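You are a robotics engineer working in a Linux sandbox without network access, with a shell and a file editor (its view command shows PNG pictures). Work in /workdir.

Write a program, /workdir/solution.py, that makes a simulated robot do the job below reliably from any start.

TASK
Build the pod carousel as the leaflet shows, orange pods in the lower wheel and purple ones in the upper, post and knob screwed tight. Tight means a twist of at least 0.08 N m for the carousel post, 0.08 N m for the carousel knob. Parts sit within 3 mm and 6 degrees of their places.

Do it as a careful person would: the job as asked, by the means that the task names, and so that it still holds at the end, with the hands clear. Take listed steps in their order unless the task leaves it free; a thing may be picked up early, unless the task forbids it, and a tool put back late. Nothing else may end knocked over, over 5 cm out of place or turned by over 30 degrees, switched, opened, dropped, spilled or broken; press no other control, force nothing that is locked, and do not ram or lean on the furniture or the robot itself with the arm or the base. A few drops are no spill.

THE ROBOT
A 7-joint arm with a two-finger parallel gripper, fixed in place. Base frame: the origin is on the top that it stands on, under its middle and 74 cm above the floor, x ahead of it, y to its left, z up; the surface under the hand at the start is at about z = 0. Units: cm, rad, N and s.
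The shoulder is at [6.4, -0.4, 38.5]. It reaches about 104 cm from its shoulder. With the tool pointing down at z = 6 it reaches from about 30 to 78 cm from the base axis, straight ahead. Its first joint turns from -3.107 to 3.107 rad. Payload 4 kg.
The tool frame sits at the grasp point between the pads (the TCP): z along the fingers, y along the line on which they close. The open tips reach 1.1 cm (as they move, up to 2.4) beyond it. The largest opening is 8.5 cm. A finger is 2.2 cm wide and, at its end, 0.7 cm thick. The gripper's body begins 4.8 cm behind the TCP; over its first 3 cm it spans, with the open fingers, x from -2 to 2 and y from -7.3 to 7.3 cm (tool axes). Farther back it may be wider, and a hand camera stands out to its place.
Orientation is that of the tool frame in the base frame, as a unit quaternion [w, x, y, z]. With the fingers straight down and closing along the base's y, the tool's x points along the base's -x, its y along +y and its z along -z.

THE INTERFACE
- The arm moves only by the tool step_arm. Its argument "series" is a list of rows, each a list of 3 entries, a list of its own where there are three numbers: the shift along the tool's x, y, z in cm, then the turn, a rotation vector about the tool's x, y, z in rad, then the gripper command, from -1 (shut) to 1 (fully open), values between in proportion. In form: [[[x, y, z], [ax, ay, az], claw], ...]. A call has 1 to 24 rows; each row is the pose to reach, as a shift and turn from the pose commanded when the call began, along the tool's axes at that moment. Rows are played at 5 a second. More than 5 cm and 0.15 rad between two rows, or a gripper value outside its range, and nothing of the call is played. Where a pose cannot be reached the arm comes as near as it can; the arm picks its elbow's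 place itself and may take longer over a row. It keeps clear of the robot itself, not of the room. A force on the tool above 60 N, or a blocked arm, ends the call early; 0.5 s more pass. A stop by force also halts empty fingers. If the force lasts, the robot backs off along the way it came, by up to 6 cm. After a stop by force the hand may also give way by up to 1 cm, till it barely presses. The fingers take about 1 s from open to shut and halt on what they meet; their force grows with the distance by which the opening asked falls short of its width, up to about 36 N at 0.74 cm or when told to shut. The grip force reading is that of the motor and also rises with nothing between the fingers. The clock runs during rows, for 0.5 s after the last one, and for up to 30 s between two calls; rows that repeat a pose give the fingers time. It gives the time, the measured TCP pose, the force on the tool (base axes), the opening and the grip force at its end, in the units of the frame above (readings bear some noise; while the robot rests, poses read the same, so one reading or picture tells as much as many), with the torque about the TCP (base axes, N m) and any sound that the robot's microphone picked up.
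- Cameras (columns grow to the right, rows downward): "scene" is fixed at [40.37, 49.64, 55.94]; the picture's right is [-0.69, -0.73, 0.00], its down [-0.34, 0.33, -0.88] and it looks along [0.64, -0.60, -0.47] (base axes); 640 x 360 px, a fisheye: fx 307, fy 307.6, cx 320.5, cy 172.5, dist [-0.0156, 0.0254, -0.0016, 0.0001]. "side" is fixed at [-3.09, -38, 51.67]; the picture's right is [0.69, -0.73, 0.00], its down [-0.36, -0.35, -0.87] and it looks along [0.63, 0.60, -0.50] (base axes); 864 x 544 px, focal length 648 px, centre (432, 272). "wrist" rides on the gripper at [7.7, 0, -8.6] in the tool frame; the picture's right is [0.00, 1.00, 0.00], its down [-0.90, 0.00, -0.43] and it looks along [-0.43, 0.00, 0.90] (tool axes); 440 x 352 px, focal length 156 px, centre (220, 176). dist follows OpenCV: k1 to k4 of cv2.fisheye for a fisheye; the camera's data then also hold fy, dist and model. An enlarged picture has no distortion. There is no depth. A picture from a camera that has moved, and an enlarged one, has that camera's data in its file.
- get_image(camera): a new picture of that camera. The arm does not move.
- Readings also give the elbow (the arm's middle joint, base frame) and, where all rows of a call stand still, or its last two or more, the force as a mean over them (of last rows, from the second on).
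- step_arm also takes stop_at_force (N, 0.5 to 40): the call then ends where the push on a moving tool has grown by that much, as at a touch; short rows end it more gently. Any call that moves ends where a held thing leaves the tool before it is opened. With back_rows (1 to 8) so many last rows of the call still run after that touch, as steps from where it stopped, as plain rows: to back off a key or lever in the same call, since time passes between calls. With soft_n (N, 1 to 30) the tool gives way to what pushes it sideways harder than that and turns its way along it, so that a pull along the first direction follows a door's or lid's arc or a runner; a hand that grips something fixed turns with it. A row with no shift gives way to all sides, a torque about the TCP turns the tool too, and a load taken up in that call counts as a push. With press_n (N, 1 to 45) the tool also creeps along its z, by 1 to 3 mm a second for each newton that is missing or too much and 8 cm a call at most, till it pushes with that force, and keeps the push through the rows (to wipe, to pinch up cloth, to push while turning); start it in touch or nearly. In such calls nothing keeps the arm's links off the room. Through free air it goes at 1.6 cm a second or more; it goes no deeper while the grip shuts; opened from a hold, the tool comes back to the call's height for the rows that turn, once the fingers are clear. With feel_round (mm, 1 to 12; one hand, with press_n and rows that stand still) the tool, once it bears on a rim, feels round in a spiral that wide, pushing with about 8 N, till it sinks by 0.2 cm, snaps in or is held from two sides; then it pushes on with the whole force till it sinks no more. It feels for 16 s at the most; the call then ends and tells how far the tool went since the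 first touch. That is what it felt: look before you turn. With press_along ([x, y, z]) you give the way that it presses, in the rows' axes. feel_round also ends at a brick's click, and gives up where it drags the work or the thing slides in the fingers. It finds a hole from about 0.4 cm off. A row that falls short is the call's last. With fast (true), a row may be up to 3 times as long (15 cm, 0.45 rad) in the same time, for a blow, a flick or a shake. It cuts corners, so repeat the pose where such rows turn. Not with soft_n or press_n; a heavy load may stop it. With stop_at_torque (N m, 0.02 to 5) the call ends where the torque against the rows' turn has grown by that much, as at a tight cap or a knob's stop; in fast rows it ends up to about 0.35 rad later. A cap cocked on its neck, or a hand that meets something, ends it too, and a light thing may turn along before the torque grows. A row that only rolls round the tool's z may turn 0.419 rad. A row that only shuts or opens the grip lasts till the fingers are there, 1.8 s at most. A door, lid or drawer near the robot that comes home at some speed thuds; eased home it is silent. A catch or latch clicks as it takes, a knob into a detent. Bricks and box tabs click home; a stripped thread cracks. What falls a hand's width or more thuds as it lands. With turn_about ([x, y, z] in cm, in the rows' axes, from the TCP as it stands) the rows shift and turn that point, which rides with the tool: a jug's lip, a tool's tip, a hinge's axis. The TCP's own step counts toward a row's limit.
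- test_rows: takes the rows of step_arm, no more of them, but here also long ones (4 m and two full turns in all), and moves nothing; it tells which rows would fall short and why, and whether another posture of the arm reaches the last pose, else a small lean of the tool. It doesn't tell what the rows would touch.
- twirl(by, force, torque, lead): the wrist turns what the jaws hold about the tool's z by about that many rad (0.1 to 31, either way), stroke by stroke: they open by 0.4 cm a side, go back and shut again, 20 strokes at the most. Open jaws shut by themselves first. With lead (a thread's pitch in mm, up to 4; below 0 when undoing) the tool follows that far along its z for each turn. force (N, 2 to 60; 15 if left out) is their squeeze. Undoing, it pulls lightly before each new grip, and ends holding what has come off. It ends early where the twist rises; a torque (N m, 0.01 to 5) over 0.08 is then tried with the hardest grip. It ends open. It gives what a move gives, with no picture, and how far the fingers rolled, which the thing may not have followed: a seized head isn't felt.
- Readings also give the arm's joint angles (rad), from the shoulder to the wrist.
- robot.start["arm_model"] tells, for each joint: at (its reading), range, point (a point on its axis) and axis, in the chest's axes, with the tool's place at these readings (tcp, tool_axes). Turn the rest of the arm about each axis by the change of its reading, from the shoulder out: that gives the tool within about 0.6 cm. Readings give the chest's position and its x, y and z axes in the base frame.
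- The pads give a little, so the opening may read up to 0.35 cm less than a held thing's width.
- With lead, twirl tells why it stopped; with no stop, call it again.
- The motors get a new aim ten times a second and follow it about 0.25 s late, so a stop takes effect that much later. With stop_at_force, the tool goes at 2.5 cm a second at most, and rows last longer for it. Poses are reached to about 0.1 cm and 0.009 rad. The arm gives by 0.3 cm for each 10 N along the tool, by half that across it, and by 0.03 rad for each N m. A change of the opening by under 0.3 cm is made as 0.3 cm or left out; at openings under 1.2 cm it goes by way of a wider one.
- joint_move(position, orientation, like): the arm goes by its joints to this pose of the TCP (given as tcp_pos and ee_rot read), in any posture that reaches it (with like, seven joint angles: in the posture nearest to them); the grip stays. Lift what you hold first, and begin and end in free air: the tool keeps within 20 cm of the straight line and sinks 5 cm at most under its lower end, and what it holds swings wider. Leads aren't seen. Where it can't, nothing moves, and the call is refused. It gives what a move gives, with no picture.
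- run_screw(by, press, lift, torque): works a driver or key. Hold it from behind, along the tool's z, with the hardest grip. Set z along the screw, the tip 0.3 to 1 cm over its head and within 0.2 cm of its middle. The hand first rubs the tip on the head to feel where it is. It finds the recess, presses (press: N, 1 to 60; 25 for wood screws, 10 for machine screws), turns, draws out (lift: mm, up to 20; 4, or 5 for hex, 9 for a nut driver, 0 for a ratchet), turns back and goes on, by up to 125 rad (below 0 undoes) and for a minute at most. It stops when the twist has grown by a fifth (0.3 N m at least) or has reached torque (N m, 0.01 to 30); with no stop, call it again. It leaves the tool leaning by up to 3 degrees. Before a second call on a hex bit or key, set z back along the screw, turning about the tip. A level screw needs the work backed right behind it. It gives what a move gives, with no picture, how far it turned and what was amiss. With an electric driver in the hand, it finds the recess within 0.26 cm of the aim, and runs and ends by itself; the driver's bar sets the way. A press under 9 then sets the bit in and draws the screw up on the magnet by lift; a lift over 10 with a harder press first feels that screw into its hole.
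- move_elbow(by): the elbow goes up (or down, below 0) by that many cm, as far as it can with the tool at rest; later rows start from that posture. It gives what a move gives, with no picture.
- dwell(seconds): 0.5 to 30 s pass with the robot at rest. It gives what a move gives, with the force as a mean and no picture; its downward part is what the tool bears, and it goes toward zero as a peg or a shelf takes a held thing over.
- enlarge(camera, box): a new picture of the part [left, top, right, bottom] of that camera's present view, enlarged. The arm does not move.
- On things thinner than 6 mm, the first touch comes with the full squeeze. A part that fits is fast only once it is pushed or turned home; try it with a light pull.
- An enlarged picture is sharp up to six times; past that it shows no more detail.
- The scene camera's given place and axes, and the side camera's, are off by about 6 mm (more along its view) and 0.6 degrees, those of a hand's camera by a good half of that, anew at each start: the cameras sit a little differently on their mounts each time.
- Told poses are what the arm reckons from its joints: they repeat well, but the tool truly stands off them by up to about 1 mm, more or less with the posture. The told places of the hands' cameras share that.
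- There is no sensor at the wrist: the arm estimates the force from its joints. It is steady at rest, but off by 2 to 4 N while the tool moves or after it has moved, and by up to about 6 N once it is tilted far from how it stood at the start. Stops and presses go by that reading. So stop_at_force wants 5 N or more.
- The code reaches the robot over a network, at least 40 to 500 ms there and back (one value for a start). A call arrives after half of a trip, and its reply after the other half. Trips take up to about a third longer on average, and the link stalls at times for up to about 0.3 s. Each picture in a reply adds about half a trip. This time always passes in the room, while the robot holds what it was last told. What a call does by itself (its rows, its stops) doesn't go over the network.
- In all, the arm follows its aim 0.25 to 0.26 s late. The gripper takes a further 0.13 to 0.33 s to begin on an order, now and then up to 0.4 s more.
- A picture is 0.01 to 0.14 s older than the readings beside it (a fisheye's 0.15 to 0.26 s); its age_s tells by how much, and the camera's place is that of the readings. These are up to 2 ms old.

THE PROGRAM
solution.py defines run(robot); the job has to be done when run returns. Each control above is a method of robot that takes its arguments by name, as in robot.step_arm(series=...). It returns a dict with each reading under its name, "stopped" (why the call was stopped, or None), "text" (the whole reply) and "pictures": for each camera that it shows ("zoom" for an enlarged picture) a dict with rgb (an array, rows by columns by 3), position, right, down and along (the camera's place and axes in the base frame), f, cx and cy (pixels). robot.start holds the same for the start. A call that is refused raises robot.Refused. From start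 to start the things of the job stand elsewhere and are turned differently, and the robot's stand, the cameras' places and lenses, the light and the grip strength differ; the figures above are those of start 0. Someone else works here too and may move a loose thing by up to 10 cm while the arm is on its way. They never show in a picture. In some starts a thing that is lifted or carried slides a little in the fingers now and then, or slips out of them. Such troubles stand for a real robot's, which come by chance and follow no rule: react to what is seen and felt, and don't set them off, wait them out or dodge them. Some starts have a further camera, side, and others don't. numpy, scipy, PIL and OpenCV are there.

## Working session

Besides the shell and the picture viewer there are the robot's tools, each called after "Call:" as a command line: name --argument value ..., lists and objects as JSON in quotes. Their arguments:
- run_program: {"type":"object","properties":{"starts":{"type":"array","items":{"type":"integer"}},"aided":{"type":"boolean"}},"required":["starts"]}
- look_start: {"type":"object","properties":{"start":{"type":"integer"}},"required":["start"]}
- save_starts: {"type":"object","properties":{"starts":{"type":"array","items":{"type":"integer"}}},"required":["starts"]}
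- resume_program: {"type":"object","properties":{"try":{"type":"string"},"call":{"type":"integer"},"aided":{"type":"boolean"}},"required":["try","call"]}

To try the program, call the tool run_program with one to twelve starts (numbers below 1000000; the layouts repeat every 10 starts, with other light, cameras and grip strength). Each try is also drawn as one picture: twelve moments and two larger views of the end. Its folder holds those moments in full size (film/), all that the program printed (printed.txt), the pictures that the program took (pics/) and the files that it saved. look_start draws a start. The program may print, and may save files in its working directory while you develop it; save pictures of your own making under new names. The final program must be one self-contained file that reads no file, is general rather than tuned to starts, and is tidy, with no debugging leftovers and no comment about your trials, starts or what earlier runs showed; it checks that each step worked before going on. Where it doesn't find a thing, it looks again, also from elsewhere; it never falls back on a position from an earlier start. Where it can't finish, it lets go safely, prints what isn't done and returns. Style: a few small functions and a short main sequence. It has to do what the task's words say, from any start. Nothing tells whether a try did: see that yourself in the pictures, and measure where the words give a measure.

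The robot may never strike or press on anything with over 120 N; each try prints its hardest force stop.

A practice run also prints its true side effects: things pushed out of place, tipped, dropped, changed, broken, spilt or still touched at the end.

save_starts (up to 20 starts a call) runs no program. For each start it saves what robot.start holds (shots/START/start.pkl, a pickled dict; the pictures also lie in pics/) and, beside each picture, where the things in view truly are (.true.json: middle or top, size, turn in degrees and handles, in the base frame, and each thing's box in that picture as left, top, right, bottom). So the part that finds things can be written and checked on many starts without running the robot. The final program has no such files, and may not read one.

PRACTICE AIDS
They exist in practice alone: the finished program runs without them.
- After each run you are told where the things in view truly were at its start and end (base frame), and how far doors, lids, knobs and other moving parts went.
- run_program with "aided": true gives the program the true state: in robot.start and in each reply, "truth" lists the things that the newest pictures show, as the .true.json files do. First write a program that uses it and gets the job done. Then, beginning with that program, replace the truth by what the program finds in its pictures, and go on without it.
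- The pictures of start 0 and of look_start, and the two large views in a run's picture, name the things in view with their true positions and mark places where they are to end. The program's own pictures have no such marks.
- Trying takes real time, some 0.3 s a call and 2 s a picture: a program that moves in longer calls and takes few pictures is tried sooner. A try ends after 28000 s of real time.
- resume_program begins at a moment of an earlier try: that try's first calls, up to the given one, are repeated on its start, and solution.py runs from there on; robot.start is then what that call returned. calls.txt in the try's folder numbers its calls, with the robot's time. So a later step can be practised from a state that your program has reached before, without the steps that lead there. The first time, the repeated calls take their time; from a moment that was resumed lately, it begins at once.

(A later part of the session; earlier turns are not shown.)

```bash
cd /workdir; head -c 29000 src/f_job*; 
```

```text
# ---------------------------------------------------------------- getting one's bearings

TILES = [[0, 24, 220, 200], [220, 24, 440, 200]]
NOOKS = np.array([(10, 9, 0), (8, 18, 0), (0, 18, 0), (10, -10, 0)])
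CALIBRATION_POSES = [(135, 0, (7.7, 0, 33)), (120, 0, (0, 0, 14)), (70, 0, (7, 9, 15)), (30, 25, (0, 0, 19)),
                     (0, 0, (10, 0, 17)), (-50, 0, (1, 0, 13)), (-90, 0, (7, -9, 15)), (-120, 25, (3, 0, 15))]


def sweep(arm, xy, yaws, frames):
    """Pictures taken while the hand turns round high over a place."""
    out = np.subtract(xy[:2], SHOULDER[:2])
    xy = SHOULDER[:2] + out * np.clip(norm(out), 32, 58) / norm(out)
    views = []
    for yaw in sorted(yaws, reverse=bool(arm.q[6] > 0)):
        for q in chain(arm.q, joints(shift([*xy, 38]) @ pointing(heading(out) + yaw * DEG, 0)))[1:]:
            arm.swing(q)
        views += [arm.picture(frame) for frame in frames]
    return views


def wood_colour(views, point, share):
    """The table's colour round a point, taken at this percentile of the pixels there."""
    ground = GROUND[norm(GROUND - point * [1, 1, 0], axis=1) < 30]
    samples = []
    for view in views:
        pixels = view.project(ground)
        column, row = pixels[view.inside(pixels)].astype(int).T
        samples.append(view.image[row, column, 1:][~view.hand_mask()[row, column]])
    return np.percentile(np.vstack(samples), share, axis=0)


def find_foot(arm):
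    here = place_of(arm.pose)
    arm.line(lifted(arm.aim, 36))
    for angle, frames in product((0, 30, -30, 60, -60), ([None], TILES)):
        place = carry(turn(Z, angle * DEG), [here * 42 / norm(here[:2]) if angle else here])[0]
        views = sweep(arm, place, (-135, -45, 45, 135), frames)
        wood = wood_colour(views, place, 70)
        feet = [foot for view in views for foot in detect(view, wood, view.hand_mask(), [], [FOOT])]
        for foot in sorted(feet, key=lambda foot: -foot.match)[:2]:
            sweep(arm, foot.middle, [np.copysign(144, arm.q[6])], [])
            view = arm.zoom([foot], 3)
            if settle(view, foot, 1.0) and fit(view, [foot], [0.3, 0.3, 0.8, 0, 0, 0]) > 0.4:
                return foot
    raise GiveUp('the foot was not found')


def calibrate(arm, foot):
    """Finds the camera's true place on the hand and the table's level, from how the foot looks from several sides."""
    relief, sights = arm.room.relief(), []
    for yaw, lean, aim in CALIBRATION_POSES:
        yaws = heading(foot.middle) + np.add(yaw, (0, 15, -15, 30, -30)) * DEG
        tools = shift(foot.middle) @ pointing(yaws, lean * DEG) @ shift(np.negative(aim))
        safe = [tool for tool in tools[strain(tools, 0) < 2] if not relief.danger(carry(tool, arm.body()))]
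        if safe:
            arm.travel(safe[0])
            view, seen = arm.zoom([foot]), Thing(FOOT, foot.pose)
            if fit(view, [seen], [0.5, 0.5, 0.5, 0, 0, 0]) and fit(view, [seen], [0.1, 0.1, 0.2, 0, 0, 0]) > 0.45:
                sights.append((view.told, carry(inv(view.camera), [seen.point(1)])[0]))
    if len(sights) < 5:
        raise Retry('too few views of the foot')

    def misfit(x):
        misses = []
        for told, seen in sights:
            miss, way = carry(inv(told @ shift(x[:3]) @ turn(x[3:6])), [x[6:]])[0] - seen, seen / norm(seen)
            misses.append((miss - 0.75 * way * (miss @ way)) / (0.001 * norm(seen)))
        return np.concatenate([*misses, x[:3] / 0.5, x[3:6] / 0.007, [(x[8] - 1) / 0.15]])

    x = least_squares(misfit, [0] * 6 + [*foot.point(1)], loss='soft_l1').x
    arm.mount, arm.datum, foot.pose = shift(x[:3]) @ turn(x[3:6]), up(1 - x[8]), shift([*x[6:8], 0])
    arm.pose, arm.aim = arm.datum @ arm.pose, arm.datum @ arm.aim


def survey(arm):
    """Finds the foot, calibrates the camera on it and maps the table."""
    foot = find_foot(arm)
    views = sweep(arm, foot.middle, range(-144, 145, 72), TILES)
    wood = wood_colour(views, foot.middle, 58)
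    arm.room = Room([foot], wood).mapped(views)
    calibrate(arm, foot)
    for view in views:
        view.camera = arm.datum @ view.told @ arm.mount
    arm.room = Room([foot], wood, arm.room.find_leaflet(views)).mapped(views)
    arm.surveyed = True


def look_closely(arm, view, shape):
    """Enlarges whatever in the view may be a pod that has fallen on or under something, and takes it in if it is one."""
    room, known = arm.room, arm.room.stack + arm.room.loose
    for stray in strays(view, room.wood, shape, known)[:3]:
        zoom = arm.zoom([resting(shape, 0, 0, view.on_level(long_axis(stray)[0], 2))], 4)
        for blob in strays(zoom, room.wood, shape, known)[:2]:
            if pod := explain_askew(zoom, blob, shape, known):
                room.add(pod)


def look_round(arm, place, shape):
    """Looks for a part of this shape round a place."""
    with suppress(Retry):
        if arm.look_at(place, arm.room.eyes, (32, 38)):
            view = arm.picture([95, 0, 345, 200])
            if shape in PODS and shape in arm.room.upset:
                look_closely(arm, view, shape)
            arm.room.see(view)
            arm.room.see(arm.picture())


def places_to_search(room, shape):
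    """Places all over the table, those near where such a part was last come first, and then the nooks under the robot."""
    places = GROUND[(room.clearings() > 4) & (norm(GROUND - room.stack[0].middle, axis=1) < 55)]
    while len(places) > 20:
        hints = [thing.middle for thing in room.missed + room.doubted if thing.shape is shape] or [room.stack[0].middle]
        place = places[KDTree(hints).query(places)[0].argmin()]
        yield place
        room.upset.add(shape)
        places = places[norm(places - place, axis=1) > 17]
    yield from NOOKS


def search(arm, shape):
    """The handiest loose part of this shape; if none is known, looks round the table for one."""
    room, places = arm.room, places_to_search(arm.room, shape)
    while not (parts := [thing for thing in room.loose if thing.shape is shape]):
        if (place := next(places, None)) is None:
            room.doubted.clear()
            raise (Retry if len(room.eyes) < 100 else GiveUp)(f'no {shape.name} was found')
        look_round(arm, place, shape)
    relief = room.relief()
    return max(parts, key=lambda part: part.match + (0.02 if shape in PODS else -0.002) * norm(part.middle)
               - 9 * np.isinf(awkwardness(relief, part)))


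def confirm(arm, part):
    """Looks at the part and its neighbours from where the hand is; returns it as it lies now, if it is there."""
    room = arm.room
    room.see(arm.picture())
    for near in room.like(part)[:1]:
        view, seen = arm.zoom([near], 1.5), replace(near)
        others = [thing for thing in room.loose + room.stack if thing is not near and norm(thing.middle - part.middle) < 20]
        settle(view, seen, 0.3, others)
        if settle(view, seen, 0.08, others) > part.shape.least and visible_edges(view, [seen], others)[2] > 0.4:
            near.pose, near.match, near.blur = seen.pose, seen.match, seen.blur
            return near
        near.blur = np.inf
        room.see(view)


def examine(arm, part, eyes):
    """Looks at a doubtful part from two more sides; returns it, or forgets it if it does not show."""
    for _ in range(2):
        if arm.look_at(part.middle, eyes) and (seen := confirm(arm, part)):
            return seen
    for thing in arm.room.like(part):
        arm.room.loose.remove(thing)
        arm.room.doubted.append(thing)


def pods_in(wheel, stack):
    return [thing for thing in stack if thing.shape in PODS and abs(thing.pose[2, 3] - wheel.pose[2, 3]) < 1]


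def cups_of(wheel):
    return wheel.pose @ shift(CUPS + 0.35 * Z)


def fit_carousel(view, stack, others):
    """Fits the place of the carousel and the turn of each wheel; returns how well they match."""
    fit(view, stack, [0.3, 0.3, 0, 0, 0, 0.06], others)
    for wheel in (thing for thing in stack if thing.shape is WHEEL):
        tier = [wheel] + pods_in(wheel, stack)
        rest = others + [thing for thing in stack if thing not in tier]
        if visible_edges(view, tier, rest)[2] > 0.3:
            fit(view, tier, [0, 0, 0, 0, 0, 0.06], rest)
    return fit(view, stack, [0.05, 0.05, 0, 0, 0, 0], others)


def apart(things, others):
    return max(norm(thing.middle - other.middle) for thing, other in zip(things, others))


def carousel_in_place(arm):
    """Whether the carousel, seen from where the hand is, stands as it is believed to."""
    stack, view = arm.room.stack, arm.zoom(arm.room.stack)
    seen = [Thing(thing.shape, thing.pose) for thing in stack]
    before, after = match(view, stack, arm.load), fit_carousel(view, seen, arm.load)
    return after > 0.33 and (apart(seen, stack) < 0.25 or after < before + 0.05)


def trace_carousel(view, stack, others):
    """The stack, moved to the place and turn nearby at which it matches the view best."""
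    steps, found = box(range(-13, 14), range(-13, 14), [0]), []
    for angle in range(-40, 50, 10) if any(thing.shape is WHEEL for thing in stack) else [0]:
        turned = shift(stack[0].middle) @ turn(Z, angle * DEG) @ shift(-stack[0].middle)
        points, normals, _ = visible_edges(view, [Thing(thing.shape, turned @ thing.pose) for thing in stack], others)
        if len(points) > 20:
            fine, rough = (view.edge(view.project(points + steps[:, None]), normals, blur).mean(1) for blur in (2.0, 8.0))
            for step in steps[np.argsort(0.5 * rough - fine)[:3]]:
                seen = [Thing(thing.shape, shift(step) @ turned @ thing.pose) for thing in stack]
                found.append((fit(view, seen, [0.4, 0.4, 0, 0, 0, 0.06], others), seen))
    return max(found, key=lambda option: option[0])[1] if found else stack


def locate_carousel(arm, eyes):
    """Goes to look down on the carousel and corrects its place; returns the view."""
    stack = seen = arm.room.stack
    for attempt in range(4):
        if arm.look_at(seen[0].point(12 if len(stack) > 1 else 2), eyes, (30, 36) if attempt else (21, 26, 32)):
            seen = trace_carousel(arm.picture(), stack, arm.load) if attempt else stack
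            seen, view = [Thing(thing.shape, thing.pose) for thing in seen], arm.zoom(seen)
            if fit_carousel(view, seen, arm.load) > 0.37:
                stack[:] = seen
                return view
    raise Retry('the carousel was not seen')


def shows(view, part, stack):
    """Whether the view shows a part in its place on the carousel; a pod's place in its cup is corrected."""
    others = [thing for thing in stack if norm(thing.middle - part.middle) > 0.5 or thing.shape is not part.shape]
    seen = Thing(part.shape, part.pose)
    score = fit(view, [seen], [0.08, 0.08, 0, 0, 0, 0], others)
    if score > 0.5 and part.shape in PODS and norm(seen.middle - part.middle) < 0.35:
        part.pose = seen.pose
    return score > 0.41


def inspect(arm):
    """Looks whether the last parts are on the carousel, from up to three sides, and strikes out those that are not."""
    room, eyes = arm.room, []
    wheels = [k for k, thing in enumerate(room.stack) if thing.shape is WHEEL]
    doubtful = {len(room.stack) - 1, *range(wheels[-1] + 1 if wheels else 99, len(room.stack))} - {0}
    for _ in range(3):
        view = locate_carousel(arm, eyes)
        doubtful = {k for k in doubtful if not shows(view, room.stack[k], room.stack + arm.load)}
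        if not doubtful:
            return
    for k in sorted(doubtful, reverse=True):
        room.note_fall(room.stack.pop(k))
    raise Retry('a part is missing from the carousel')


def look_after(arm, part):
    """Looks where a part has fallen: on the table, and on the carousel if that was under it."""
    room = arm.room
    look_round(arm, part.middle * [1, 1, 0], part.shape)
    if norm((part.middle - room.stack[0].middle)[:2]) < 9 + part.shape.radius:
        locate_carousel(arm, [])
        if part.shape is still_to_do(room.stack)[0]:
            seats = carousel_seats(room.stack, part.shape)
            landed = Thing(part.shape, seats.poses[norm(place_of(seats.poses - part.pose), axis=1).argmin()], 0.5)
            if norm((landed.middle - part.middle)[:2]) < 1.5 and shows(arm.zoom([landed], 3), landed, room.stack):
                (room.loose if seats.screwed else room.stack).append(landed)
        inspect(arm)


# ---------------------------------------------------------------- planning holds and places

SPINS = np.arange(0, 360, 15) * DEG
HOVER, LIFT, CLEAR = 7.0, 2.5, 1.5
POST_TOP = 14.95


def tips_level(tools, width):
    return carry(tools, box((-1.1, 1.1), (-width / 2 - 1.15, width / 2 + 1.15), [tip(width)]))[..., 2].min(1)


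def grasps(part, fine=False):
    """The tool poses that close across the part, with the finger tips just clear of what lies under them."""
    axis, (height, width) = part.pose[:3, 2], part.grip
    if part.lying:
        yaws, rolls = heading(axis) + np.array([0, np.pi]), np.arange(-24, 25, 12) * DEG
        heights = (3.5, 6, 9) if part.shape is POST else [height]
    else:
        step = 90 if part.shape is WHEEL else 5 if fine else 15
        yaws, rolls, heights = heading(part.pose[:3, 0]) + np.arange(45, 405, step) * DEG, [0], [height]
    yaw, roll, lean, height = box(yaws, rolls, np.arange(-60, 71, 5 if fine else 10) * DEG, heights).T
    tools = shift(place_of(part.pose @ up(height))) @ turn(Z, yaw) @ turn(X, roll) @ pointing(0, lean) @ up(1.1 - tip(width))
    rise = np.maximum(0, (1.05 if part.shape is WHEEL else 0.2) - tips_level(tools, width))
    return (up(rise) @ tools)[rise < 1.1 * (np.cos(lean) + abs(np.sin(lean))) - 0.3]


def hold_of(tool, part):
    """The part's pose in the hand. A round part counts as turned about its axis until it is square to the fingers."""
    hold = inv(tool) @ part.pose
    return hold if part.shape is WHEEL else hold @ turn(Z, -np.arctan2(hold[1, 0], hold[1, 1]))


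def rate(relief, tools, opening, rise):
    """The cost of working at these tool poses and of rising from them."""
    cost = strain(tools, rise) + 1.5 * (1 + tools[:, 2, 2]) + 0.5 * np.maximum(-tools[:, 2, 0], 0) + 25 * abs(tools[:, 2, 1])
    some = np.isfinite(cost)
    cost[some] += relief.crowding(carry(tools[some], hand_points(round(opening, 1))))
    return cost


def awkwardness(relief, part, slant=np.pi):
    """The least cost of taking a part with the hand at most so far off its axis."""
    tools = grasps(part)
    tools = tools[tools[:, :3, 2] @ part.pose[:3, 2] <= -np.cos(slant)]
    return rate(relief, tools, part.grip[1] + 0.9, HOVER).min()


@dataclass
class Seats:
    """Poses at which a part may be put down, their costs, and the length of the straight way down to them."""
    poses: np.ndarray
    costs: np.ndarray
    run_in: float
    screwed: bool = False

    def best(self, relief, shape, hold, effort=None):
        """The least cost, and its seat, for a part that has this pose in the hand."""
        if self.screwed and (hold[2, 2] > -np.cos(2 * DEG) or norm(hold[:2, 3]) > 0.25):
            return np.inf, None
        tools = self.poses @ inv(hold)
        cost = self.costs + rate(relief, tools, shape.grip[1] + 0.8, max(self.run_in + CLEAR, 5))
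        if effort:
            cost += effort(up(self.run_in + CLEAR) @ tools)
        return cost.min(), self.poses[cost.argmin()]


def carousel_seats(stack, shape):
    """Where the next part goes."""
    wheels = [thing for thing in stack if thing.shape is WHEEL]
    if shape in PODS:
        pods = pods_in(wheels[-1], stack)
        cups = [cup for cup in cups_of(wheels[-1]) if all(norm(place_of(cup - pod.pose)) > 3 for pod in pods)]
        poses = np.concatenate([cup @ turn(Z, SPINS) for cup in cups])
        return Seats(poses, np.zeros(len(poses)), 1.3)
    spins = heading(wheels[0].pose[:3, 0]) + SPINS[::6] if shape is WHEEL and wheels else SPINS
    level = sum({FOOT: 1.85, POST: 1.4}.get(thing.shape, thing.shape.height) for thing in stack if thing.shape not in PODS)
    level, top = {POST: (level, FOOT.height), KNOB: (POST_TOP - 1, POST_TOP)}.get(shape, (level, POST_TOP))
    return Seats(shift(place_of(stack[0].pose)) @ up(level) @ turn(Z, spins), 0 * spins, top - level, shape in THREADS)


def table_seats(room, part, tilt):
    """Bare places where the part can be put down, with the cost of taking it up again in a better hold."""
    shape, foot = part.shape, room.stack[0]
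    relief = room.relief(part, [Thing(CAROUSEL, foot.pose)])
    spare = room.clearings() - (7 if tilt and shape is POST else shape.radius)
    cost = (0.015 * norm(GROUND - part.middle, axis=1) + 0.3 * np.maximum(7 - spare, 0) + 99 * (spare < 1.5)
            + 0.15 * np.maximum(abs(norm(GROUND - SHOULDER * X, axis=1) - 53) - 7, 0)
            + 0.3 * np.maximum(20 - norm(GROUND - foot.middle, axis=1), 0)
            + 0.3 * np.maximum(25 - distances(relief.at(GROUND, 3) < 20), 0)
            + 0.25 * np.maximum(15 - distances(~room.floor), 0))
    poses, costs = [], []
    for _ in range(7):
        k = cost.argmin()
        for yaw in heading(GROUND[k]) + np.array([90, 130, -90, -130] if tilt else [0]) * DEG:
            seat = resting(shape, tilt, yaw, GROUND[k])
            spins = SPINS[::12 if tilt else 2]
            poses += list(seat.pose @ turn(Z, spins))
            costs += len(spins) * [cost[k] + awkwardness(relief, seat, (2 if shape in THREADS and not tilt else 63) * DEG)]
        cost[norm(GROUND - GROUND[k], axis=1) < 9] = 99
    return Seats(np.array(poses), np.array(costs), 1.0)


def ways_on(room, part):
    """Where a part can go once it is held, each with the cost of the detour: to its place, or to be taken afresh."""
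    if part.shape is still_to_do(room.stack)[0]:
        yield 0, carousel_seats(room.stack, part.shape)
    yield 8, table_seats(room, part, 0)
    for tilt in part.shape.rests:
        if tilt % 180:
            yield 18, table_seats(room, part, tilt)


@dataclass
class Plan:
    """Where the tool comes down, where it grips, and how far it is open."""
    entry: np.ndarray
    tool: np.ndarray
    opening: float


def plan_grasp(arm, part, limit):
    """How to take the part, if possible so that it can go straight to its place."""
    room, shape, tools = arm.room, part.shape, grasps(part, limit > 10)
    relief, cleared = room.relief(), room.relief(part)
    openings = part.grip[1] + np.array([1.6, 0.9])
    costs = np.array([rate(relief, tools, opening, HOVER) for opening in openings]) + [[0], [0.7]]
    costs[costs >= limit] = np.inf
    costs += arm.effort(up(HOVER) @ tools) + 0.1 * norm(place_of(tools) - part.middle, axis=1)
    total = np.full(costs.shape, np.inf)
    for detour, seats in ways_on(room, part):
        known = {}
        for k in np.flatnonzero(costs.min(0) + detour < total.min()):
            hold = hold_of(tools[k], part)
            key = tuple(hold[:3, 2:].round(1).ravel() + 0)
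            if key not in known:
                known[key] = seats.best(cleared, shape, hold)[0]
            total[:, k] = np.minimum(total[:, k], costs[:, k] + detour + known[key])
        if total.min() < costs.min() + detour + 8:
            break
    width, k = np.unravel_index(total.argmin(), total.shape)
    return Plan(tools[k], tools[k], openings[width]) if np.isfinite(total.min()) else None


def plan_pull(arm, part):
    """How to draw out a part that cannot be taken from above: the hand reaches in along the table and comes back with it."""
    room, width, relief = arm.room, part.grip[1], arm.room.relief(part)
    leans = np.array([-20, -8, 8, 20, 35, 50, 65]) * DEG
    yaw, lean, level, depth, length = box(SPINS, leans, (0.2, 1.6), (0, 0.8, 1.5), (5, 9, 14)).T
    outward = -np.sign(lean)[:, None] * turn(Z, yaw)[:, :3, 0]
    tools = shift(part.middle + depth[:, None] * outward) @ pointing(yaw, lean) @ up(1.1 - tip(width))
    tools, backs = up(np.maximum(0, level - tips_level(tools, width))) @ tools, length[:, None] * outward
    opening = min(np.ptp(np.vstack(part.pieces), axis=0)[:2].max() + 1, 8)
    cost = strain(tools, 0) + level + 2 * depth + 15 / length
    cost[(level >= part.middle[2]) | (depth > 0.35 * width)] = np.inf
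    cost += 2 * np.maximum(6 - room.clearings()[KDTree(GROUND).query(part.middle + backs)[1]], 0)
    for share in (0, 0.25, 0.5, 0.75):
        some = np.isfinite(cost)
        points = carry((shift(share * backs) @ tools)[some], hand_points(round(opening, 1)))
        cost[some] += relief.crowding(points + 99 * Z * relief.sheltered(points)[..., None]) / 2
    entries, some = shift(backs) @ tools, np.isfinite(cost)
    if some.any():
        cost[some] += rate(room.relief(), entries[some], opening, HOVER) + arm.effort(up(HOVER) @ entries[some])
    k = cost.argmin()
    return Plan(entries[k], tools[k], opening) if np.isfinite(cost[k]) else None


def in_the_way(room):
    """A part to move before its time, if any: one that the carousel will hem in, or one that hems in the next part."""
    foot, (due, *later) = room.stack[0], still_to_do(room.stack)
    now, then = room.relief(), room.relief(also=[Thing(CAROUSEL, foot.pose)])
    for part in room.loose:
        if part.shape in later and part.shape is not BEARING and norm(part.middle - foot.middle) < 25:
            if awkwardness(now, part) + 10 < min(awkwardness(then, part), 25):
                return part
    parts = [part for part in room.loose if part.shape is due]
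    if not any(np.isfinite(awkwardness(now, part)) for part in parts):
        for part, other in product(parts, room.loose):
            if other is not part and np.isfinite(awkwardness(now, other) + awkwardness(room.relief(other), part)):
                return other


# ---------------------------------------------------------------- handling

# The pitch in mm, the least turn that brings the part home, and the cm by which the hand bears down to steady the foot.
THREADS = {POST: (1.25, 17, 0), KNOB: (1.0, 25, 0.3)}
SNUG, TIGHT, STROKE = 0.05, 0.08, 0.45   # two twists in N m, and a turn that leads from the first well past the second
NUDGES = np.array([(0, 0), (0, 0), (1, 0), (-1, 0), (0, 1), (0, -1), (2, 0), (-2, 0)]) @ [0.17 * X, 0.17 * Y]
SIDESTEPS = np.vstack([radius * circle(16) for radius in np.arange(0, 4, 0.6)])


def approach(arm, shape, part):
    """Brings the hand over the part, or any of this shape; returns it, just seen, and the plan to take it."""
    seen, eyes = None, []
    for _ in range(8):
        part = part or search(arm, shape)
        hemmed_in = np.isinf(awkwardness(arm.room.relief(), part)) and (len(eyes) > 2 or not part.askew)
        plan = hemmed_in and plan_pull(arm, part) or plan_grasp(arm, part, 6 * 2 ** len(eyes))
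        if plan and seen and close(arm.aim, up(HOVER) @ plan.entry):
            return part, plan
        if plan:
            arm.travel(up(HOVER) @ plan.entry)
            arm.grip(plan.opening)
        seen = plan and confirm(arm, part)
        part = seen or examine(arm, part, eyes)
    raise Retry(f'found no hold on the {shape.name}')


def clasp(arm, part):
    """Shuts the fingers on the part, on a pod only as far as it takes; tells whether they hold it as they should."""
    for opening in (4.5, 4.1) if part.shape in PODS else [0]:
        arm.grip(opening)
        if arm.squeeze > 10:
            return -0.45 < arm.opening - part.grip[1] < 0.3
    return False


def pull_out(arm, part, plan):
    """Draws the part along the table to where the hand came down, and lets go of it."""
    arm.failed.append(arm.aim)
    if arm.line(plan.entry, 10):
        arm.line(plan.tool, 10)
        clasp(arm, part)
        arm.line(plan.entry, 20)
    arm.grip(plan.opening)
    arm.line(up(HOVER) @ arm.aim)
    arm.room.loose.remove(part)
    arm.room.note_fall(Thing(part.shape, plan.entry @ inv(plan.tool) @ part.pose))


def lift(arm):
    """Raises the held part a little, first drawing it out from under whatever hangs over it."""
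    relief, hull = arm.room.relief(), carry(arm.held.pose, arm.held.shape.hull)
    if relief.sheltered(carry(arm.aim, hull)).any():
        body, tools = np.vstack([hull, hand_points(round(arm.opening, 1))]), shift(SIDESTEPS + 0.6 * Z) @ arm.aim
        cost = [relief.danger(carry(tool, body)) for tool in tools] + norm(SIDESTEPS, axis=1) + strain(tools, HOVER)
        for tool in tools[[0, cost.argmin()]]:
            arm.line(tool)
    arm.line(up(LIFT) @ arm.aim)


def take(arm, part, plan):
    """Lifts the part off the table."""
    tool = plan.tool
    force = 7 if arm.room.relief().to_leaflet(carry(tool, arm.body())).min() > 0 else 15
    arm.line(up(HOVER - 3) @ tool, force)
    if not ((arm.line(tool, force) or close(arm.pose, tool, 0.45)) and clasp(arm, part)):
        arm.grip(plan.opening)
        arm.line(up(HOVER) @ tool)
        arm.failed.append(up(HOVER) @ tool)
        raise Retry(f'the fingers missed the {part.shape.name}')
    arm.room.loose.remove(part)
    arm.held, arm.setbacks = Thing(part.shape, hold_of(arm.pose, part)), 0
    arm.held.pose = shift(-arm.held.middle * Y) @ arm.held.pose
    lift(arm)


def bring(arm, seats):
    """Carries the held part over the best of the seats; returns that, and whether the part was there already."""
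    cost, seat = seats.best(arm.room.relief(), arm.held.shape, arm.held.pose, arm.effort)
    if not np.isfinite(cost):
        raise Retry(f'no way to put the {arm.held.shape.name} down')
    goal = up(seats.run_in + CLEAR) @ seat @ inv(arm.held.pose)
    there = close(arm.aim, goal)
    arm.carry_to(goal)
    return seat, there


def lower(arm, seat, gap, force):
    """Lowers the held part until it is gap over its seat or touches; returns the height that is left."""
    tool = seat @ inv(arm.held.pose)
    if arm.load[0].pose[2, 3] < seat[2, 3] + 1 or arm.line(up(0.7) @ tool, force, 0.3):
        arm.line(up(gap) @ tool, 6, 0.15)
    return arm.load[0].pose[2, 3] - seat[2, 3]


def release(arm, rise):
    shape, arm.held = arm.held.shape, None
    arm.grip(shape.grip[1] + 0.8)
    arm.line(up(rise) @ arm.aim)


def set_aside(arm, seats):
    """Puts the held part down on the table."""
    for attempt in range(4):
        seat, there = bring(arm, seats)
        if attempt and there:
            break
        arm.check_hold()
    part = Thing(arm.held.shape, seat, 0.5)
    lower(arm, seat, -1.0, 7)
    release(arm, HOVER)
    arm.room.upset.add(part.shape)
    arm.room.loose.append(part)


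def insert(arm, seats, seat, nudge):
    """Lowers the held part into its seat, aiming off by a nudge; if it does not go in, lifts it out again."""
    shape, above = arm.held.shape, arm.aim
    aimed = shift(turn(Z, heading(np.cross(Z, above[:3, 1])))[:3, :3] @ nudge) @ seat
    arm.line(up(seats.run_in + 0.4) @ aimed @ inv(arm.held.pose))
    gap, force, enough = (0.1, 7, 0.5) if shape in PODS else (0.1, 7, 0.8) if seats.screwed else (-0.3, 12, 0.35)
    left = lower(arm, aimed, gap, force)
    if enough < left < seats.run_in - 1.15:
        left = lower(arm, shift(place_of(arm.load[0].pose - aimed) * [1, 1, 0]) @ aimed, gap, force)
    seated = (0.25 if seats.screwed else -1) < left <= enough
    if not seated:
        arm.line(up(seats.run_in + CLEAR - left) @ arm.aim)
    return seated


def twirl(arm, shape, by, force, torque):
    """Turns a part down its thread; returns how far the fingers rolled, and whether the twist rose to the torque."""
    reply = arm.robot.twirl(by=by, force=force, torque=torque, lead=THREADS[shape][0])
    arm.read(reply)
    arm.aim = arm.pose
    return reply['fingers rolled'], 'rose to the torque' in reply['text']


def tighten(arm, shape):
    """Gives a snug part one firm stroke, a short one so that the loose foot stays; tells whether it is tight then."""
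    if arm.q[6] < 0:
        arm.grip(shape.grip[1] + 0.8)
        arm.line(arm.aim @ turn(Z, -STROKE))
    arm.grip(0)
    arm.line(arm.aim @ up(THREADS[shape][2]) @ turn(Z, STROKE))
    arm.grip(shape.grip[1] + 0.8)
    return twirl(arm, shape, STROKE, 40, TIGHT)[1]


def leave(arm, shape):
    arm.grip(shape.grip[1] + 1.6)
    arm.line(up(HOVER) @ arm.aim)


def return_to(arm, tool):
    """Looks where the carousel stands now and brings the open fingers back round its top, turned as this tool is."""
    locate_carousel(arm, [])
    tool = shift((arm.room.stack[0].middle - place_of(tool)) * [1, 1, 0]) @ tool
    arm.travel(up(HOVER) @ tool)
    arm.line(tool, 7)


def screw(arm):
    """Runs the carousel's last part down its thread until it is snug, and tightens it."""
    shape, tool, rolled = arm.room.stack[-1].shape, arm.aim, 0
    for _ in range(12):
        angle, snug = twirl(arm, shape, 31, 20, SNUG)
        rolled += angle
        if snug and rolled > THREADS[shape][1] and tighten(arm, shape):
            return leave(arm, shape)
        if arm.opening < 0.5:
            leave(arm, shape)
            with suppress(Retry):
                return_to(arm, tool)
    leave(arm, shape)
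    arm.room.stack.pop()
    raise GiveUp(f'the {shape.name} coul
```

```bash
cd /workdir; tail -c +28900 src/f_job.py; cat src/z_dev.py
```

```text
to(arm, tool)
    leave(arm, shape)
    arm.room.stack.pop()
    raise GiveUp(f'the {shape.name} could not be screwed tight')


def mount(arm):
    """Puts the held part in its place on the carousel."""
    shape, stack, nudges, checked, steady = arm.held.shape, arm.room.stack, iter(NUDGES), False, False
    for _ in range(len(NUDGES) + 4):
        seats = carousel_seats(stack, shape)
        seat, there = bring(arm, seats)
        if checked and there and insert(arm, seats, seat, next(nudges, NUDGES[0])):
            break
        arm.check_hold()
        if steady or carousel_in_place(arm):
            checked, steady = True, False
        else:
            before = stack.copy()
            inspect(arm)
            checked, steady = False, apart(stack, before) < 0.2
    else:
        put_down(arm)
        raise Retry(f'the {shape.name} did not go into place')
    if seats.screwed:
        arm.held = None
        stack.append(Thing(shape, seat))
        screw(arm)
    else:
        release(arm, max(seats.run_in + CLEAR, 5))
        stack.append(Thing(shape, seat))


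def best_way(arm, ways):
    """The cheapest of the ways on for the held part."""
    relief, options = arm.room.relief(), []
    for detour, seats in ways:
        options.append((detour + seats.best(relief, arm.held.shape, arm.held.pose)[0], detour, seats))
        if options[-1][0] < detour + 8:
            break
    return min(options, key=lambda option: option[:2])[1:]


def put_down(arm):
    set_aside(arm, best_way(arm, [way for way in ways_on(arm.room, arm.load[0]) if way[0]])[1])


def let_down(arm):
    """Lowers the held part until it touches the table, however it may sit in the fingers, and lets go of it."""
    shape = arm.held.shape
    spots = place_of(table_seats(arm.room, arm.load[0], 0).poses[::12]) * [1, 1, 0] + (tip(arm.opening) + 0.3) * Z
    tools = (shift(spots)[:, None] @ pointing(SPINS, 0)).reshape(-1, 4, 4)
    rise = 2 + max(shape.height, 2 * shape.radius)
    tool = tools[(rate(arm.room.relief(), tools, 8.5, rise) + arm.effort(up(rise) @ tools)).argmin()]
    with suppress(Retry):
        arm.travel(up(rise) @ tool)
    if arm.held:
        arm.line(up(tool[2, 3] - arm.aim[2, 3]) @ arm.aim, 7, 0.4)
        arm.room.note_fall(arm.load[0])
        release(arm, rise)


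def advance(arm, shape):
    """Fetches a part and mounts it or, where the hold or the time does not suit that, puts it down to be taken afresh."""
    if arm.held:
        arm.setbacks += 1
        if arm.setbacks > 3:
            return let_down(arm)
        arm.check_hold()
    elif arm.room.fallen:
        return look_after(arm, arm.room.fallen.pop())
    else:
        early = in_the_way(arm.room)
        part, plan = approach(arm, early.shape if early else shape, early)
        arm.grip(plan.opening)
        if not close(plan.entry, plan.tool):
            return pull_out(arm, part, plan)
        take(arm, part, plan)
    detour, seats = best_way(arm, ways_on(arm.room, arm.load[0]))
    if detour:
        set_aside(arm, seats)
    else:
        mount(arm)
        inspect(arm)


# ---------------------------------------------------------------- the job

ORDER = [FOOT, POST, BEARING, WHEEL] + 4 * [ORANGE] + [SLEEVE, WHEEL] + 4 * [PURPLE] + [KNOB]


def still_to_do(stack):
    shapes = ORDER.copy()
    for thing in stack:
        shapes.remove(thing.shape)
    return shapes


def build(arm):
    tries = Counter()
    while shapes := still_to_do(arm.room.stack):
        tries[len(shapes)] += 1
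        if tries[len(shapes)] > 24:
            raise GiveUp(f'the {shapes[0].name} could not be mounted')
        try:
            advance(arm, shapes[0]) if arm.surveyed else survey(arm)
        except Retry as trouble:
            print('Trying again:', trouble)


def stand_clear(arm):
    """Puts down whatever is still held and lifts the hand away."""
    for way in (put_down, let_down):
        with suppress(Retry):
            if arm.held:
                way(arm)
    arm.line(lifted(arm.aim, 30))


def run(robot):
    arm = Arm(robot, Room([], None))
    try:
        build(arm)
    except GiveUp as trouble:
        print(f'Not finished: {trouble}. Not mounted:', ', '.join(shape.name for shape in still_to_do(arm.room.stack)))
    stand_clear(arm)

# ---- development harness (never part of the final program)
import pickle, zlib, base64, time, traceback, io, json
np.set_printoptions(precision=2, suppress=True, linewidth=200)
NAMES={'carousel foot':FOOT,'carousel post':POST,'brass bearing':BEARING,'pod wheel':WHEEL,'spacer sleeve':SLEEVE,'carousel knob':KNOB,'hazelnut coffee pod':ORANGE,'espresso coffee pod':PURPLE}
class D: known=[]; n=CALL0; t=0; pic=0; truth=[]; f=None; views=[]; depth=0; arm=None; step=0; inject=0; held=None; count=-1
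def log(*a):
    if D.f is None: D.f=open('trace.txt','w')
    print('%d %.0f'%(D.n,D.t),' '*D.depth,*a,file=D.f); D.f.flush()
def moved(T):
    for t in T:
        c=[k for k in D.known if k['name']==t['name']]
        k=min(c,key=lambda k:norm(np.subtract(k['centre'],t['centre']))) if c else None
        d=norm(np.subtract(k['centre'],t['centre'])) if k else 99
        if t['name'] not in NAMES and 'leaflet' not in t['name']: continue
        if d>0.45 and t['centre'][2]<2.3 or d>.25 and 'foot' in t['name']:
            log('TRUTH',t['name'],t['centre'],'tilt',t.get('tilt'),'nearest known',k and k['centre']); D.known.insert(0,t)
            if k and len(c)==1 and 'pod' not in t['name']: D.known.remove(k)
class Proxy:
    def __init__(s,r): s._r=r; s.start=r.start; s.Refused=r.Refused
    def __getattr__(s,name):
        def call(**k):
            a=D.arm
            if D.inject and a and name in('joint_move','step_arm'):
                if a.held is not D.held: D.held=a.held; D.count=D.rng.integers(2,5) if a.held and D.rng.random()<D.inject else -1
                D.count-=1
                if D.count==0 and a.held and norm((a.load[0].middle-a.room.stack[0].middle)[:2])>13 and a.load[0].middle[2]<14:
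                    log('INJECT drop',show(a.load[0]))
                    for c in((a.opening+1.2)/4.25-1,a.claw): s._r.step_arm(series=[[[0,0,0],[0,0,0],float(c)]]*2); D.n+=1
            try: r=getattr(s._r,name)(**k)
            except s._r.Refused as e:
                D.n+=1; log('REFUSED',name,np.array(k.get('position',0)),np.array(k.get('like',0)),D.arm.q,str(e)[:20]); raise
            D.n+=1; D.t=r.get('time',D.t)
            if r.get('truth'): D.truth=r['truth']; moved(D.truth)
            if name in('get_image','enlarge'): D.pic+=1
            else:
                extra=' '.join(f'{a}={b}' for a,b in k.items() if a not in('series','position','orientation','like'))
                first=r['text'].split('\n')[0]
                note=(r['stopped'] or '')+(' | '+r['text'].split('time:')[0].replace('\n',' ')[:260] if not first.startswith('time') else '')
                if name=='twirl': note+=' rolled %s '%r.get('fingers rolled')+' '.join(l for l in r['text'].split('\n') if l.startswith(('torque','strokes','sound')))
                elif 'sound' in r['text'] or 'left the' in r['text']: note+=' ## '+' '.join(l for l in r['text'].split('\n') if 'sound' in l or 'left the' in l)
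                log('.',name[:5],extra,'p',np.array(r['tcp_pos']),'F',np.array(r['contact_force']).round(1),'o',r['opening'],'g',r['finger_force'],note)
            if TEST and name=='twirl' and k['by']>0 and 'rose to the torque' in r['text']:
                log('TEST before',[(t['name'][9:],t['yaw']) for t in D.truth if 'carousel' in t['name']]); call(by=-0.7,force=40,torque=0.08,lead=-k['lead'])
                log('TEST after',[(t['name'][9:],t['yaw']) for t in D.truth if 'carousel' in t['name']])
            return r
        return call
def desc(T): return 'yaw%d lean%d'%(np.degrees(heading(np.cross(Z,T[:3,1]))),np.degrees(np.arctan2(T[2,0],-T[2,2])).round())
def err(thing):
    c=[t for t in D.truth if NAMES.get(t['name']) is thing.shape]
    if not c: return ''
    t=min(c,key=lambda t:norm(thing.middle-t['centre']))
    return 'err%s tilt %.0f/%s'%(thing.middle-t['centre'],np.degrees(np.arccos(thing.pose[2,2].clip(-1,1))),t.get('tilt'))+(' yaw %.0f/%s'%(np.degrees(heading(thing.pose[:3,0]))%90,round(t['yaw']%90)) if thing.shape is WHEEL else '')
def show(v):
    if isinstance(v,Thing): return '<%s %s m%.2f>'%(v.shape.name,v.middle,v.match)
    if isinstance(v,Shape): return v.name
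    if isinstance(v,Plan): return show(v.tool)+' o%.1f'%v.opening+('' if close(v.entry,v.tool) else ' from %s'%v.entry[:3,3])
    if isinstance(v,np.ndarray) and v.shape==(4,4): return '%s %s'%(v[:3,3],desc(v))
    if isinstance(v,(tuple,list)): return '('+', '.join(map(show,v[:8]))+')'
    if isinstance(v,(float,np.floating)): return '%.2f'%v
    if isinstance(v,(np.ndarray,int,bool,str,np.bool_)) or v is None: return str(v)[:60]
    return ''
def traced(name,after=None):
    if name not in globals(): return
    f=globals()[name]
    def g(*a,**k):
        log(name,*filter(None,map(show,a))); D.depth+=1
        try: r=f(*a,**k)
        except Exception as e: D.depth-=1; log('!!',name,type(e).__name__,e); raise
        D.depth-=1
        if r is not None or after: log('=',name,show(r),after(r,*a) if after else '')
        return r
    globals()[name]=g
_pic=Arm.picture
def picture(self,*a,**k):
    v=_pic(self,*a,**k); v.number=D.pic
    D.views.append(dict(n=D.n,pic=D.pic,tool=v.tool,opening=v.opening,told=v.told,camera=v.camera,truth=D.truth,fits=[],step=D.step,
        load=[(t.shape.name,t.pose) for t in self.load],stack=[(t.shape.name,t.pose) for t in self.room.stack],loose=[(t.shape.name,t.pose) for t in self.room.loose],wood=self.room.wood)); v.record=D.views[-1]
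    return v
Arm.picture=picture
_fit=fit
def fit(view,things,*a,**k):
    before=[(t.shape.name,t.pose) for t in things]
    m=_fit(view,things,*a,**k)
    if hasattr(view,'record'): view.record['fits'].append((m,[(t.shape.name,t.pose) for t in things],before))
    D.match=m
    return m
for _n in 'bring find_foot examine take set_aside screw mount release search plan_grasp plan_pull pull_out approach lower inspect insert in_the_way stand_clear let_down look_after look_round trace_carousel explain_askew'.split(): traced(_n)
traced('calibrate',lambda r,arm,foot:'mount %s %s datum %.2f foot %s'%(arm.mount[:3,3],np.degrees(rotvec(arm.mount)),arm.datum[2,3],err(foot)))
traced('survey',lambda r,arm:'; '.join(map(show,arm.room.loose))+' leaflet %s'%[p[:2,3] for p in arm.room.leaflets])
traced('confirm',lambda r,*a:'pic%d m%.2f '%(D.pic,D.match)+(err(r) if r else ''))
check_hold=Arm.check_hold; traced('check_hold',lambda r,arm,*a:'pic%d hold %s axis %s '%(D.pic,arm.held.middle,arm.held.pose[:3,2])+err(arm.load[0])); Arm.check_hold=check_hold
_mh=Arm.possible_holds
def possible_holds(s,*a): r=_mh(s,*a); log('measure %.2f %.2f %.2f'%(r[0][0],r[1][0],max([x[0] for x in r[2:]] or [0]))); return r
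Arm.possible_holds=possible_holds
for _n in('carousel_in_place','locate_carousel'): traced(_n,lambda r,arm,*a:'pic%d m%.2f %s '%(D.pic,D.match,arm.room.stack[0].pose[:2,3])+' '.join(err(t) for t in arm.room.stack if t.shape in(FOOT,WHEEL)))
_shows=shows
def shows(view,part,*a):
    r=_shows(view,part,*a); log('shows',part.shape.name,'%.2f'%D.match,err(part)); return r
class Pick(pickle.Pickler):
    def persistent_id(s,o): return o.name if isinstance(o,Shape) else None
    def reducer_override(s,o):
        return NotImplemented
def dump(arm):
    pack=lambda v:('T',v.shape.name,v.pose,{k:w for k,w in v.__dict__.items() if k not in('shape','pose')}) if isinstance(v,Thing) else ('S',v.name) if isinstance(v,Shape) else ('L',type(v).__name__,[pack(w) for w in v]) if isinstance(v,(list,set)) else ('V',v.astype(np.float32) if isinstance(v,np.ndarray) and v.size>999 and v.dtype==float else v)
    return zlib.compress(pickle.dumps([{k:pack(v) for k,v in o.__dict__.items() if k not in('robot','room')} for o in(arm,arm.room)]))
def undump(b,arm):
    BY={s.name:s for s in SHAPES}
    un=lambda v:Thing(BY[v[1]],v[2],**v[3]) if v[0]=='T' else BY[v[1]] if v[0]=='S' else {'list':list,'set':set}[v[1]](map(un,v[2])) if v[0]=='L' else v[1]
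    for o,d in zip((arm,arm.room),pickle.loads(zlib.decompress(b))): o.__dict__.update({k:un(v) for k,v in d.items()})
class Halt(BaseException): pass
_advance,_build=advance,build
def build(arm):
    D.arm=arm
    if STATE: undump(base64.b64decode(STATE),arm)
    _build(arm)
def advance(arm,shape,*a):
    if D.step!=len(arm.room.stack) and not arm.held:
        D.step=len(arm.room.stack); open('state_%d_call%d.bin'%(D.step,D.n),'wb').write(dump(arm))
    if D.step>UNTIL: raise Halt
    log('======== advance',D.step,shape.name,'cpu %.0f'%time.process_time())
    return _advance(arm,shape,*a)
_print=print
def print(*a,**k):
    if not k: log('PRINT',*a)
    _print(*a,**k)
_run=run
def run(robot):
    D.known=list(robot.start.get('truth',[])); P=Proxy(robot)
    crc=0 if STATE else zlib.crc32(robot.start['pictures']['wrist']['rgb'].tobytes()); D.rng=np.random.default_rng(crc)
    D.inject=INJECT if crc%100<SHARE else 0; log('inject',D.inject)
    try: _run(P)
    except Halt: pass
    except Exception: print(traceback.format_exc()[-1500:])
    print('calls',D.n,'pics',D.pic,'time',D.t,'cpu %.0f'%time.process_time())
    pickle.dump(D.views,open('views.pkl','wb'))
```

```bash
cd /workdir; ls runs | tail -30; cat runs/035_start231/printed.txt
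```

```text
033_start212
033_start213
033_start217
033_start219
033_start224
034_start101
034_start106
034_start108
034_start155
034_start158
034_start164
034_start167
034_start211
034_start212
034_start213
034_start217
034_start219
035_start230
035_start231
035_start232
035_start233
035_start234
035_start235
035_start236
035_start237
035_start238
035_start239
036_start231
037_start231
038_start231
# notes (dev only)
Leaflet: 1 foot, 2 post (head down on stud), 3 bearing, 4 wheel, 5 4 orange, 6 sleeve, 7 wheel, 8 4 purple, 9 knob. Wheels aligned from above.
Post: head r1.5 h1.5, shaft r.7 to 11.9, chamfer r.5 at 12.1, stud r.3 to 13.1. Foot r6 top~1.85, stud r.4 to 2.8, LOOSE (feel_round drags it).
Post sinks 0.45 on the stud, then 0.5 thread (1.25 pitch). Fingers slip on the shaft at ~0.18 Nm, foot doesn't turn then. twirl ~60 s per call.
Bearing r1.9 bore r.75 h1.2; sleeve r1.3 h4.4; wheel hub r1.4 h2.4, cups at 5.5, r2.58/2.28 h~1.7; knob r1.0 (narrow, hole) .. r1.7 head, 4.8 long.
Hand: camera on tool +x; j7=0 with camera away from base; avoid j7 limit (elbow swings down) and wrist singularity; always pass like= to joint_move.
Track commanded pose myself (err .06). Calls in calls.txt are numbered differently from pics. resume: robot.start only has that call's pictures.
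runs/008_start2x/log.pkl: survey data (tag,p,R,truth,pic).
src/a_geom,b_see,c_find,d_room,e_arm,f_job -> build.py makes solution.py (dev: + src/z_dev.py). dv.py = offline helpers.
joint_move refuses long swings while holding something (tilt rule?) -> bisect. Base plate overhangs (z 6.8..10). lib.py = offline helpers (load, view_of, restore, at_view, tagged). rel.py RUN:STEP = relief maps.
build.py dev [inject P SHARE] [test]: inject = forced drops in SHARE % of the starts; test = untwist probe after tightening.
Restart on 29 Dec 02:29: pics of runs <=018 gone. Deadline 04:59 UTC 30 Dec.
Added after 015: clasp (stepwise), splits (touching blobs), plate occlusion, plan_pull/pull_out, NOOKS, Shape.least. tmp/x34.py = resume hook (refresh arm state at any call).
Trying again: the post left the fingers
Trying again: the post slid in the fingers
Trying again: the wheel left the fingers
```

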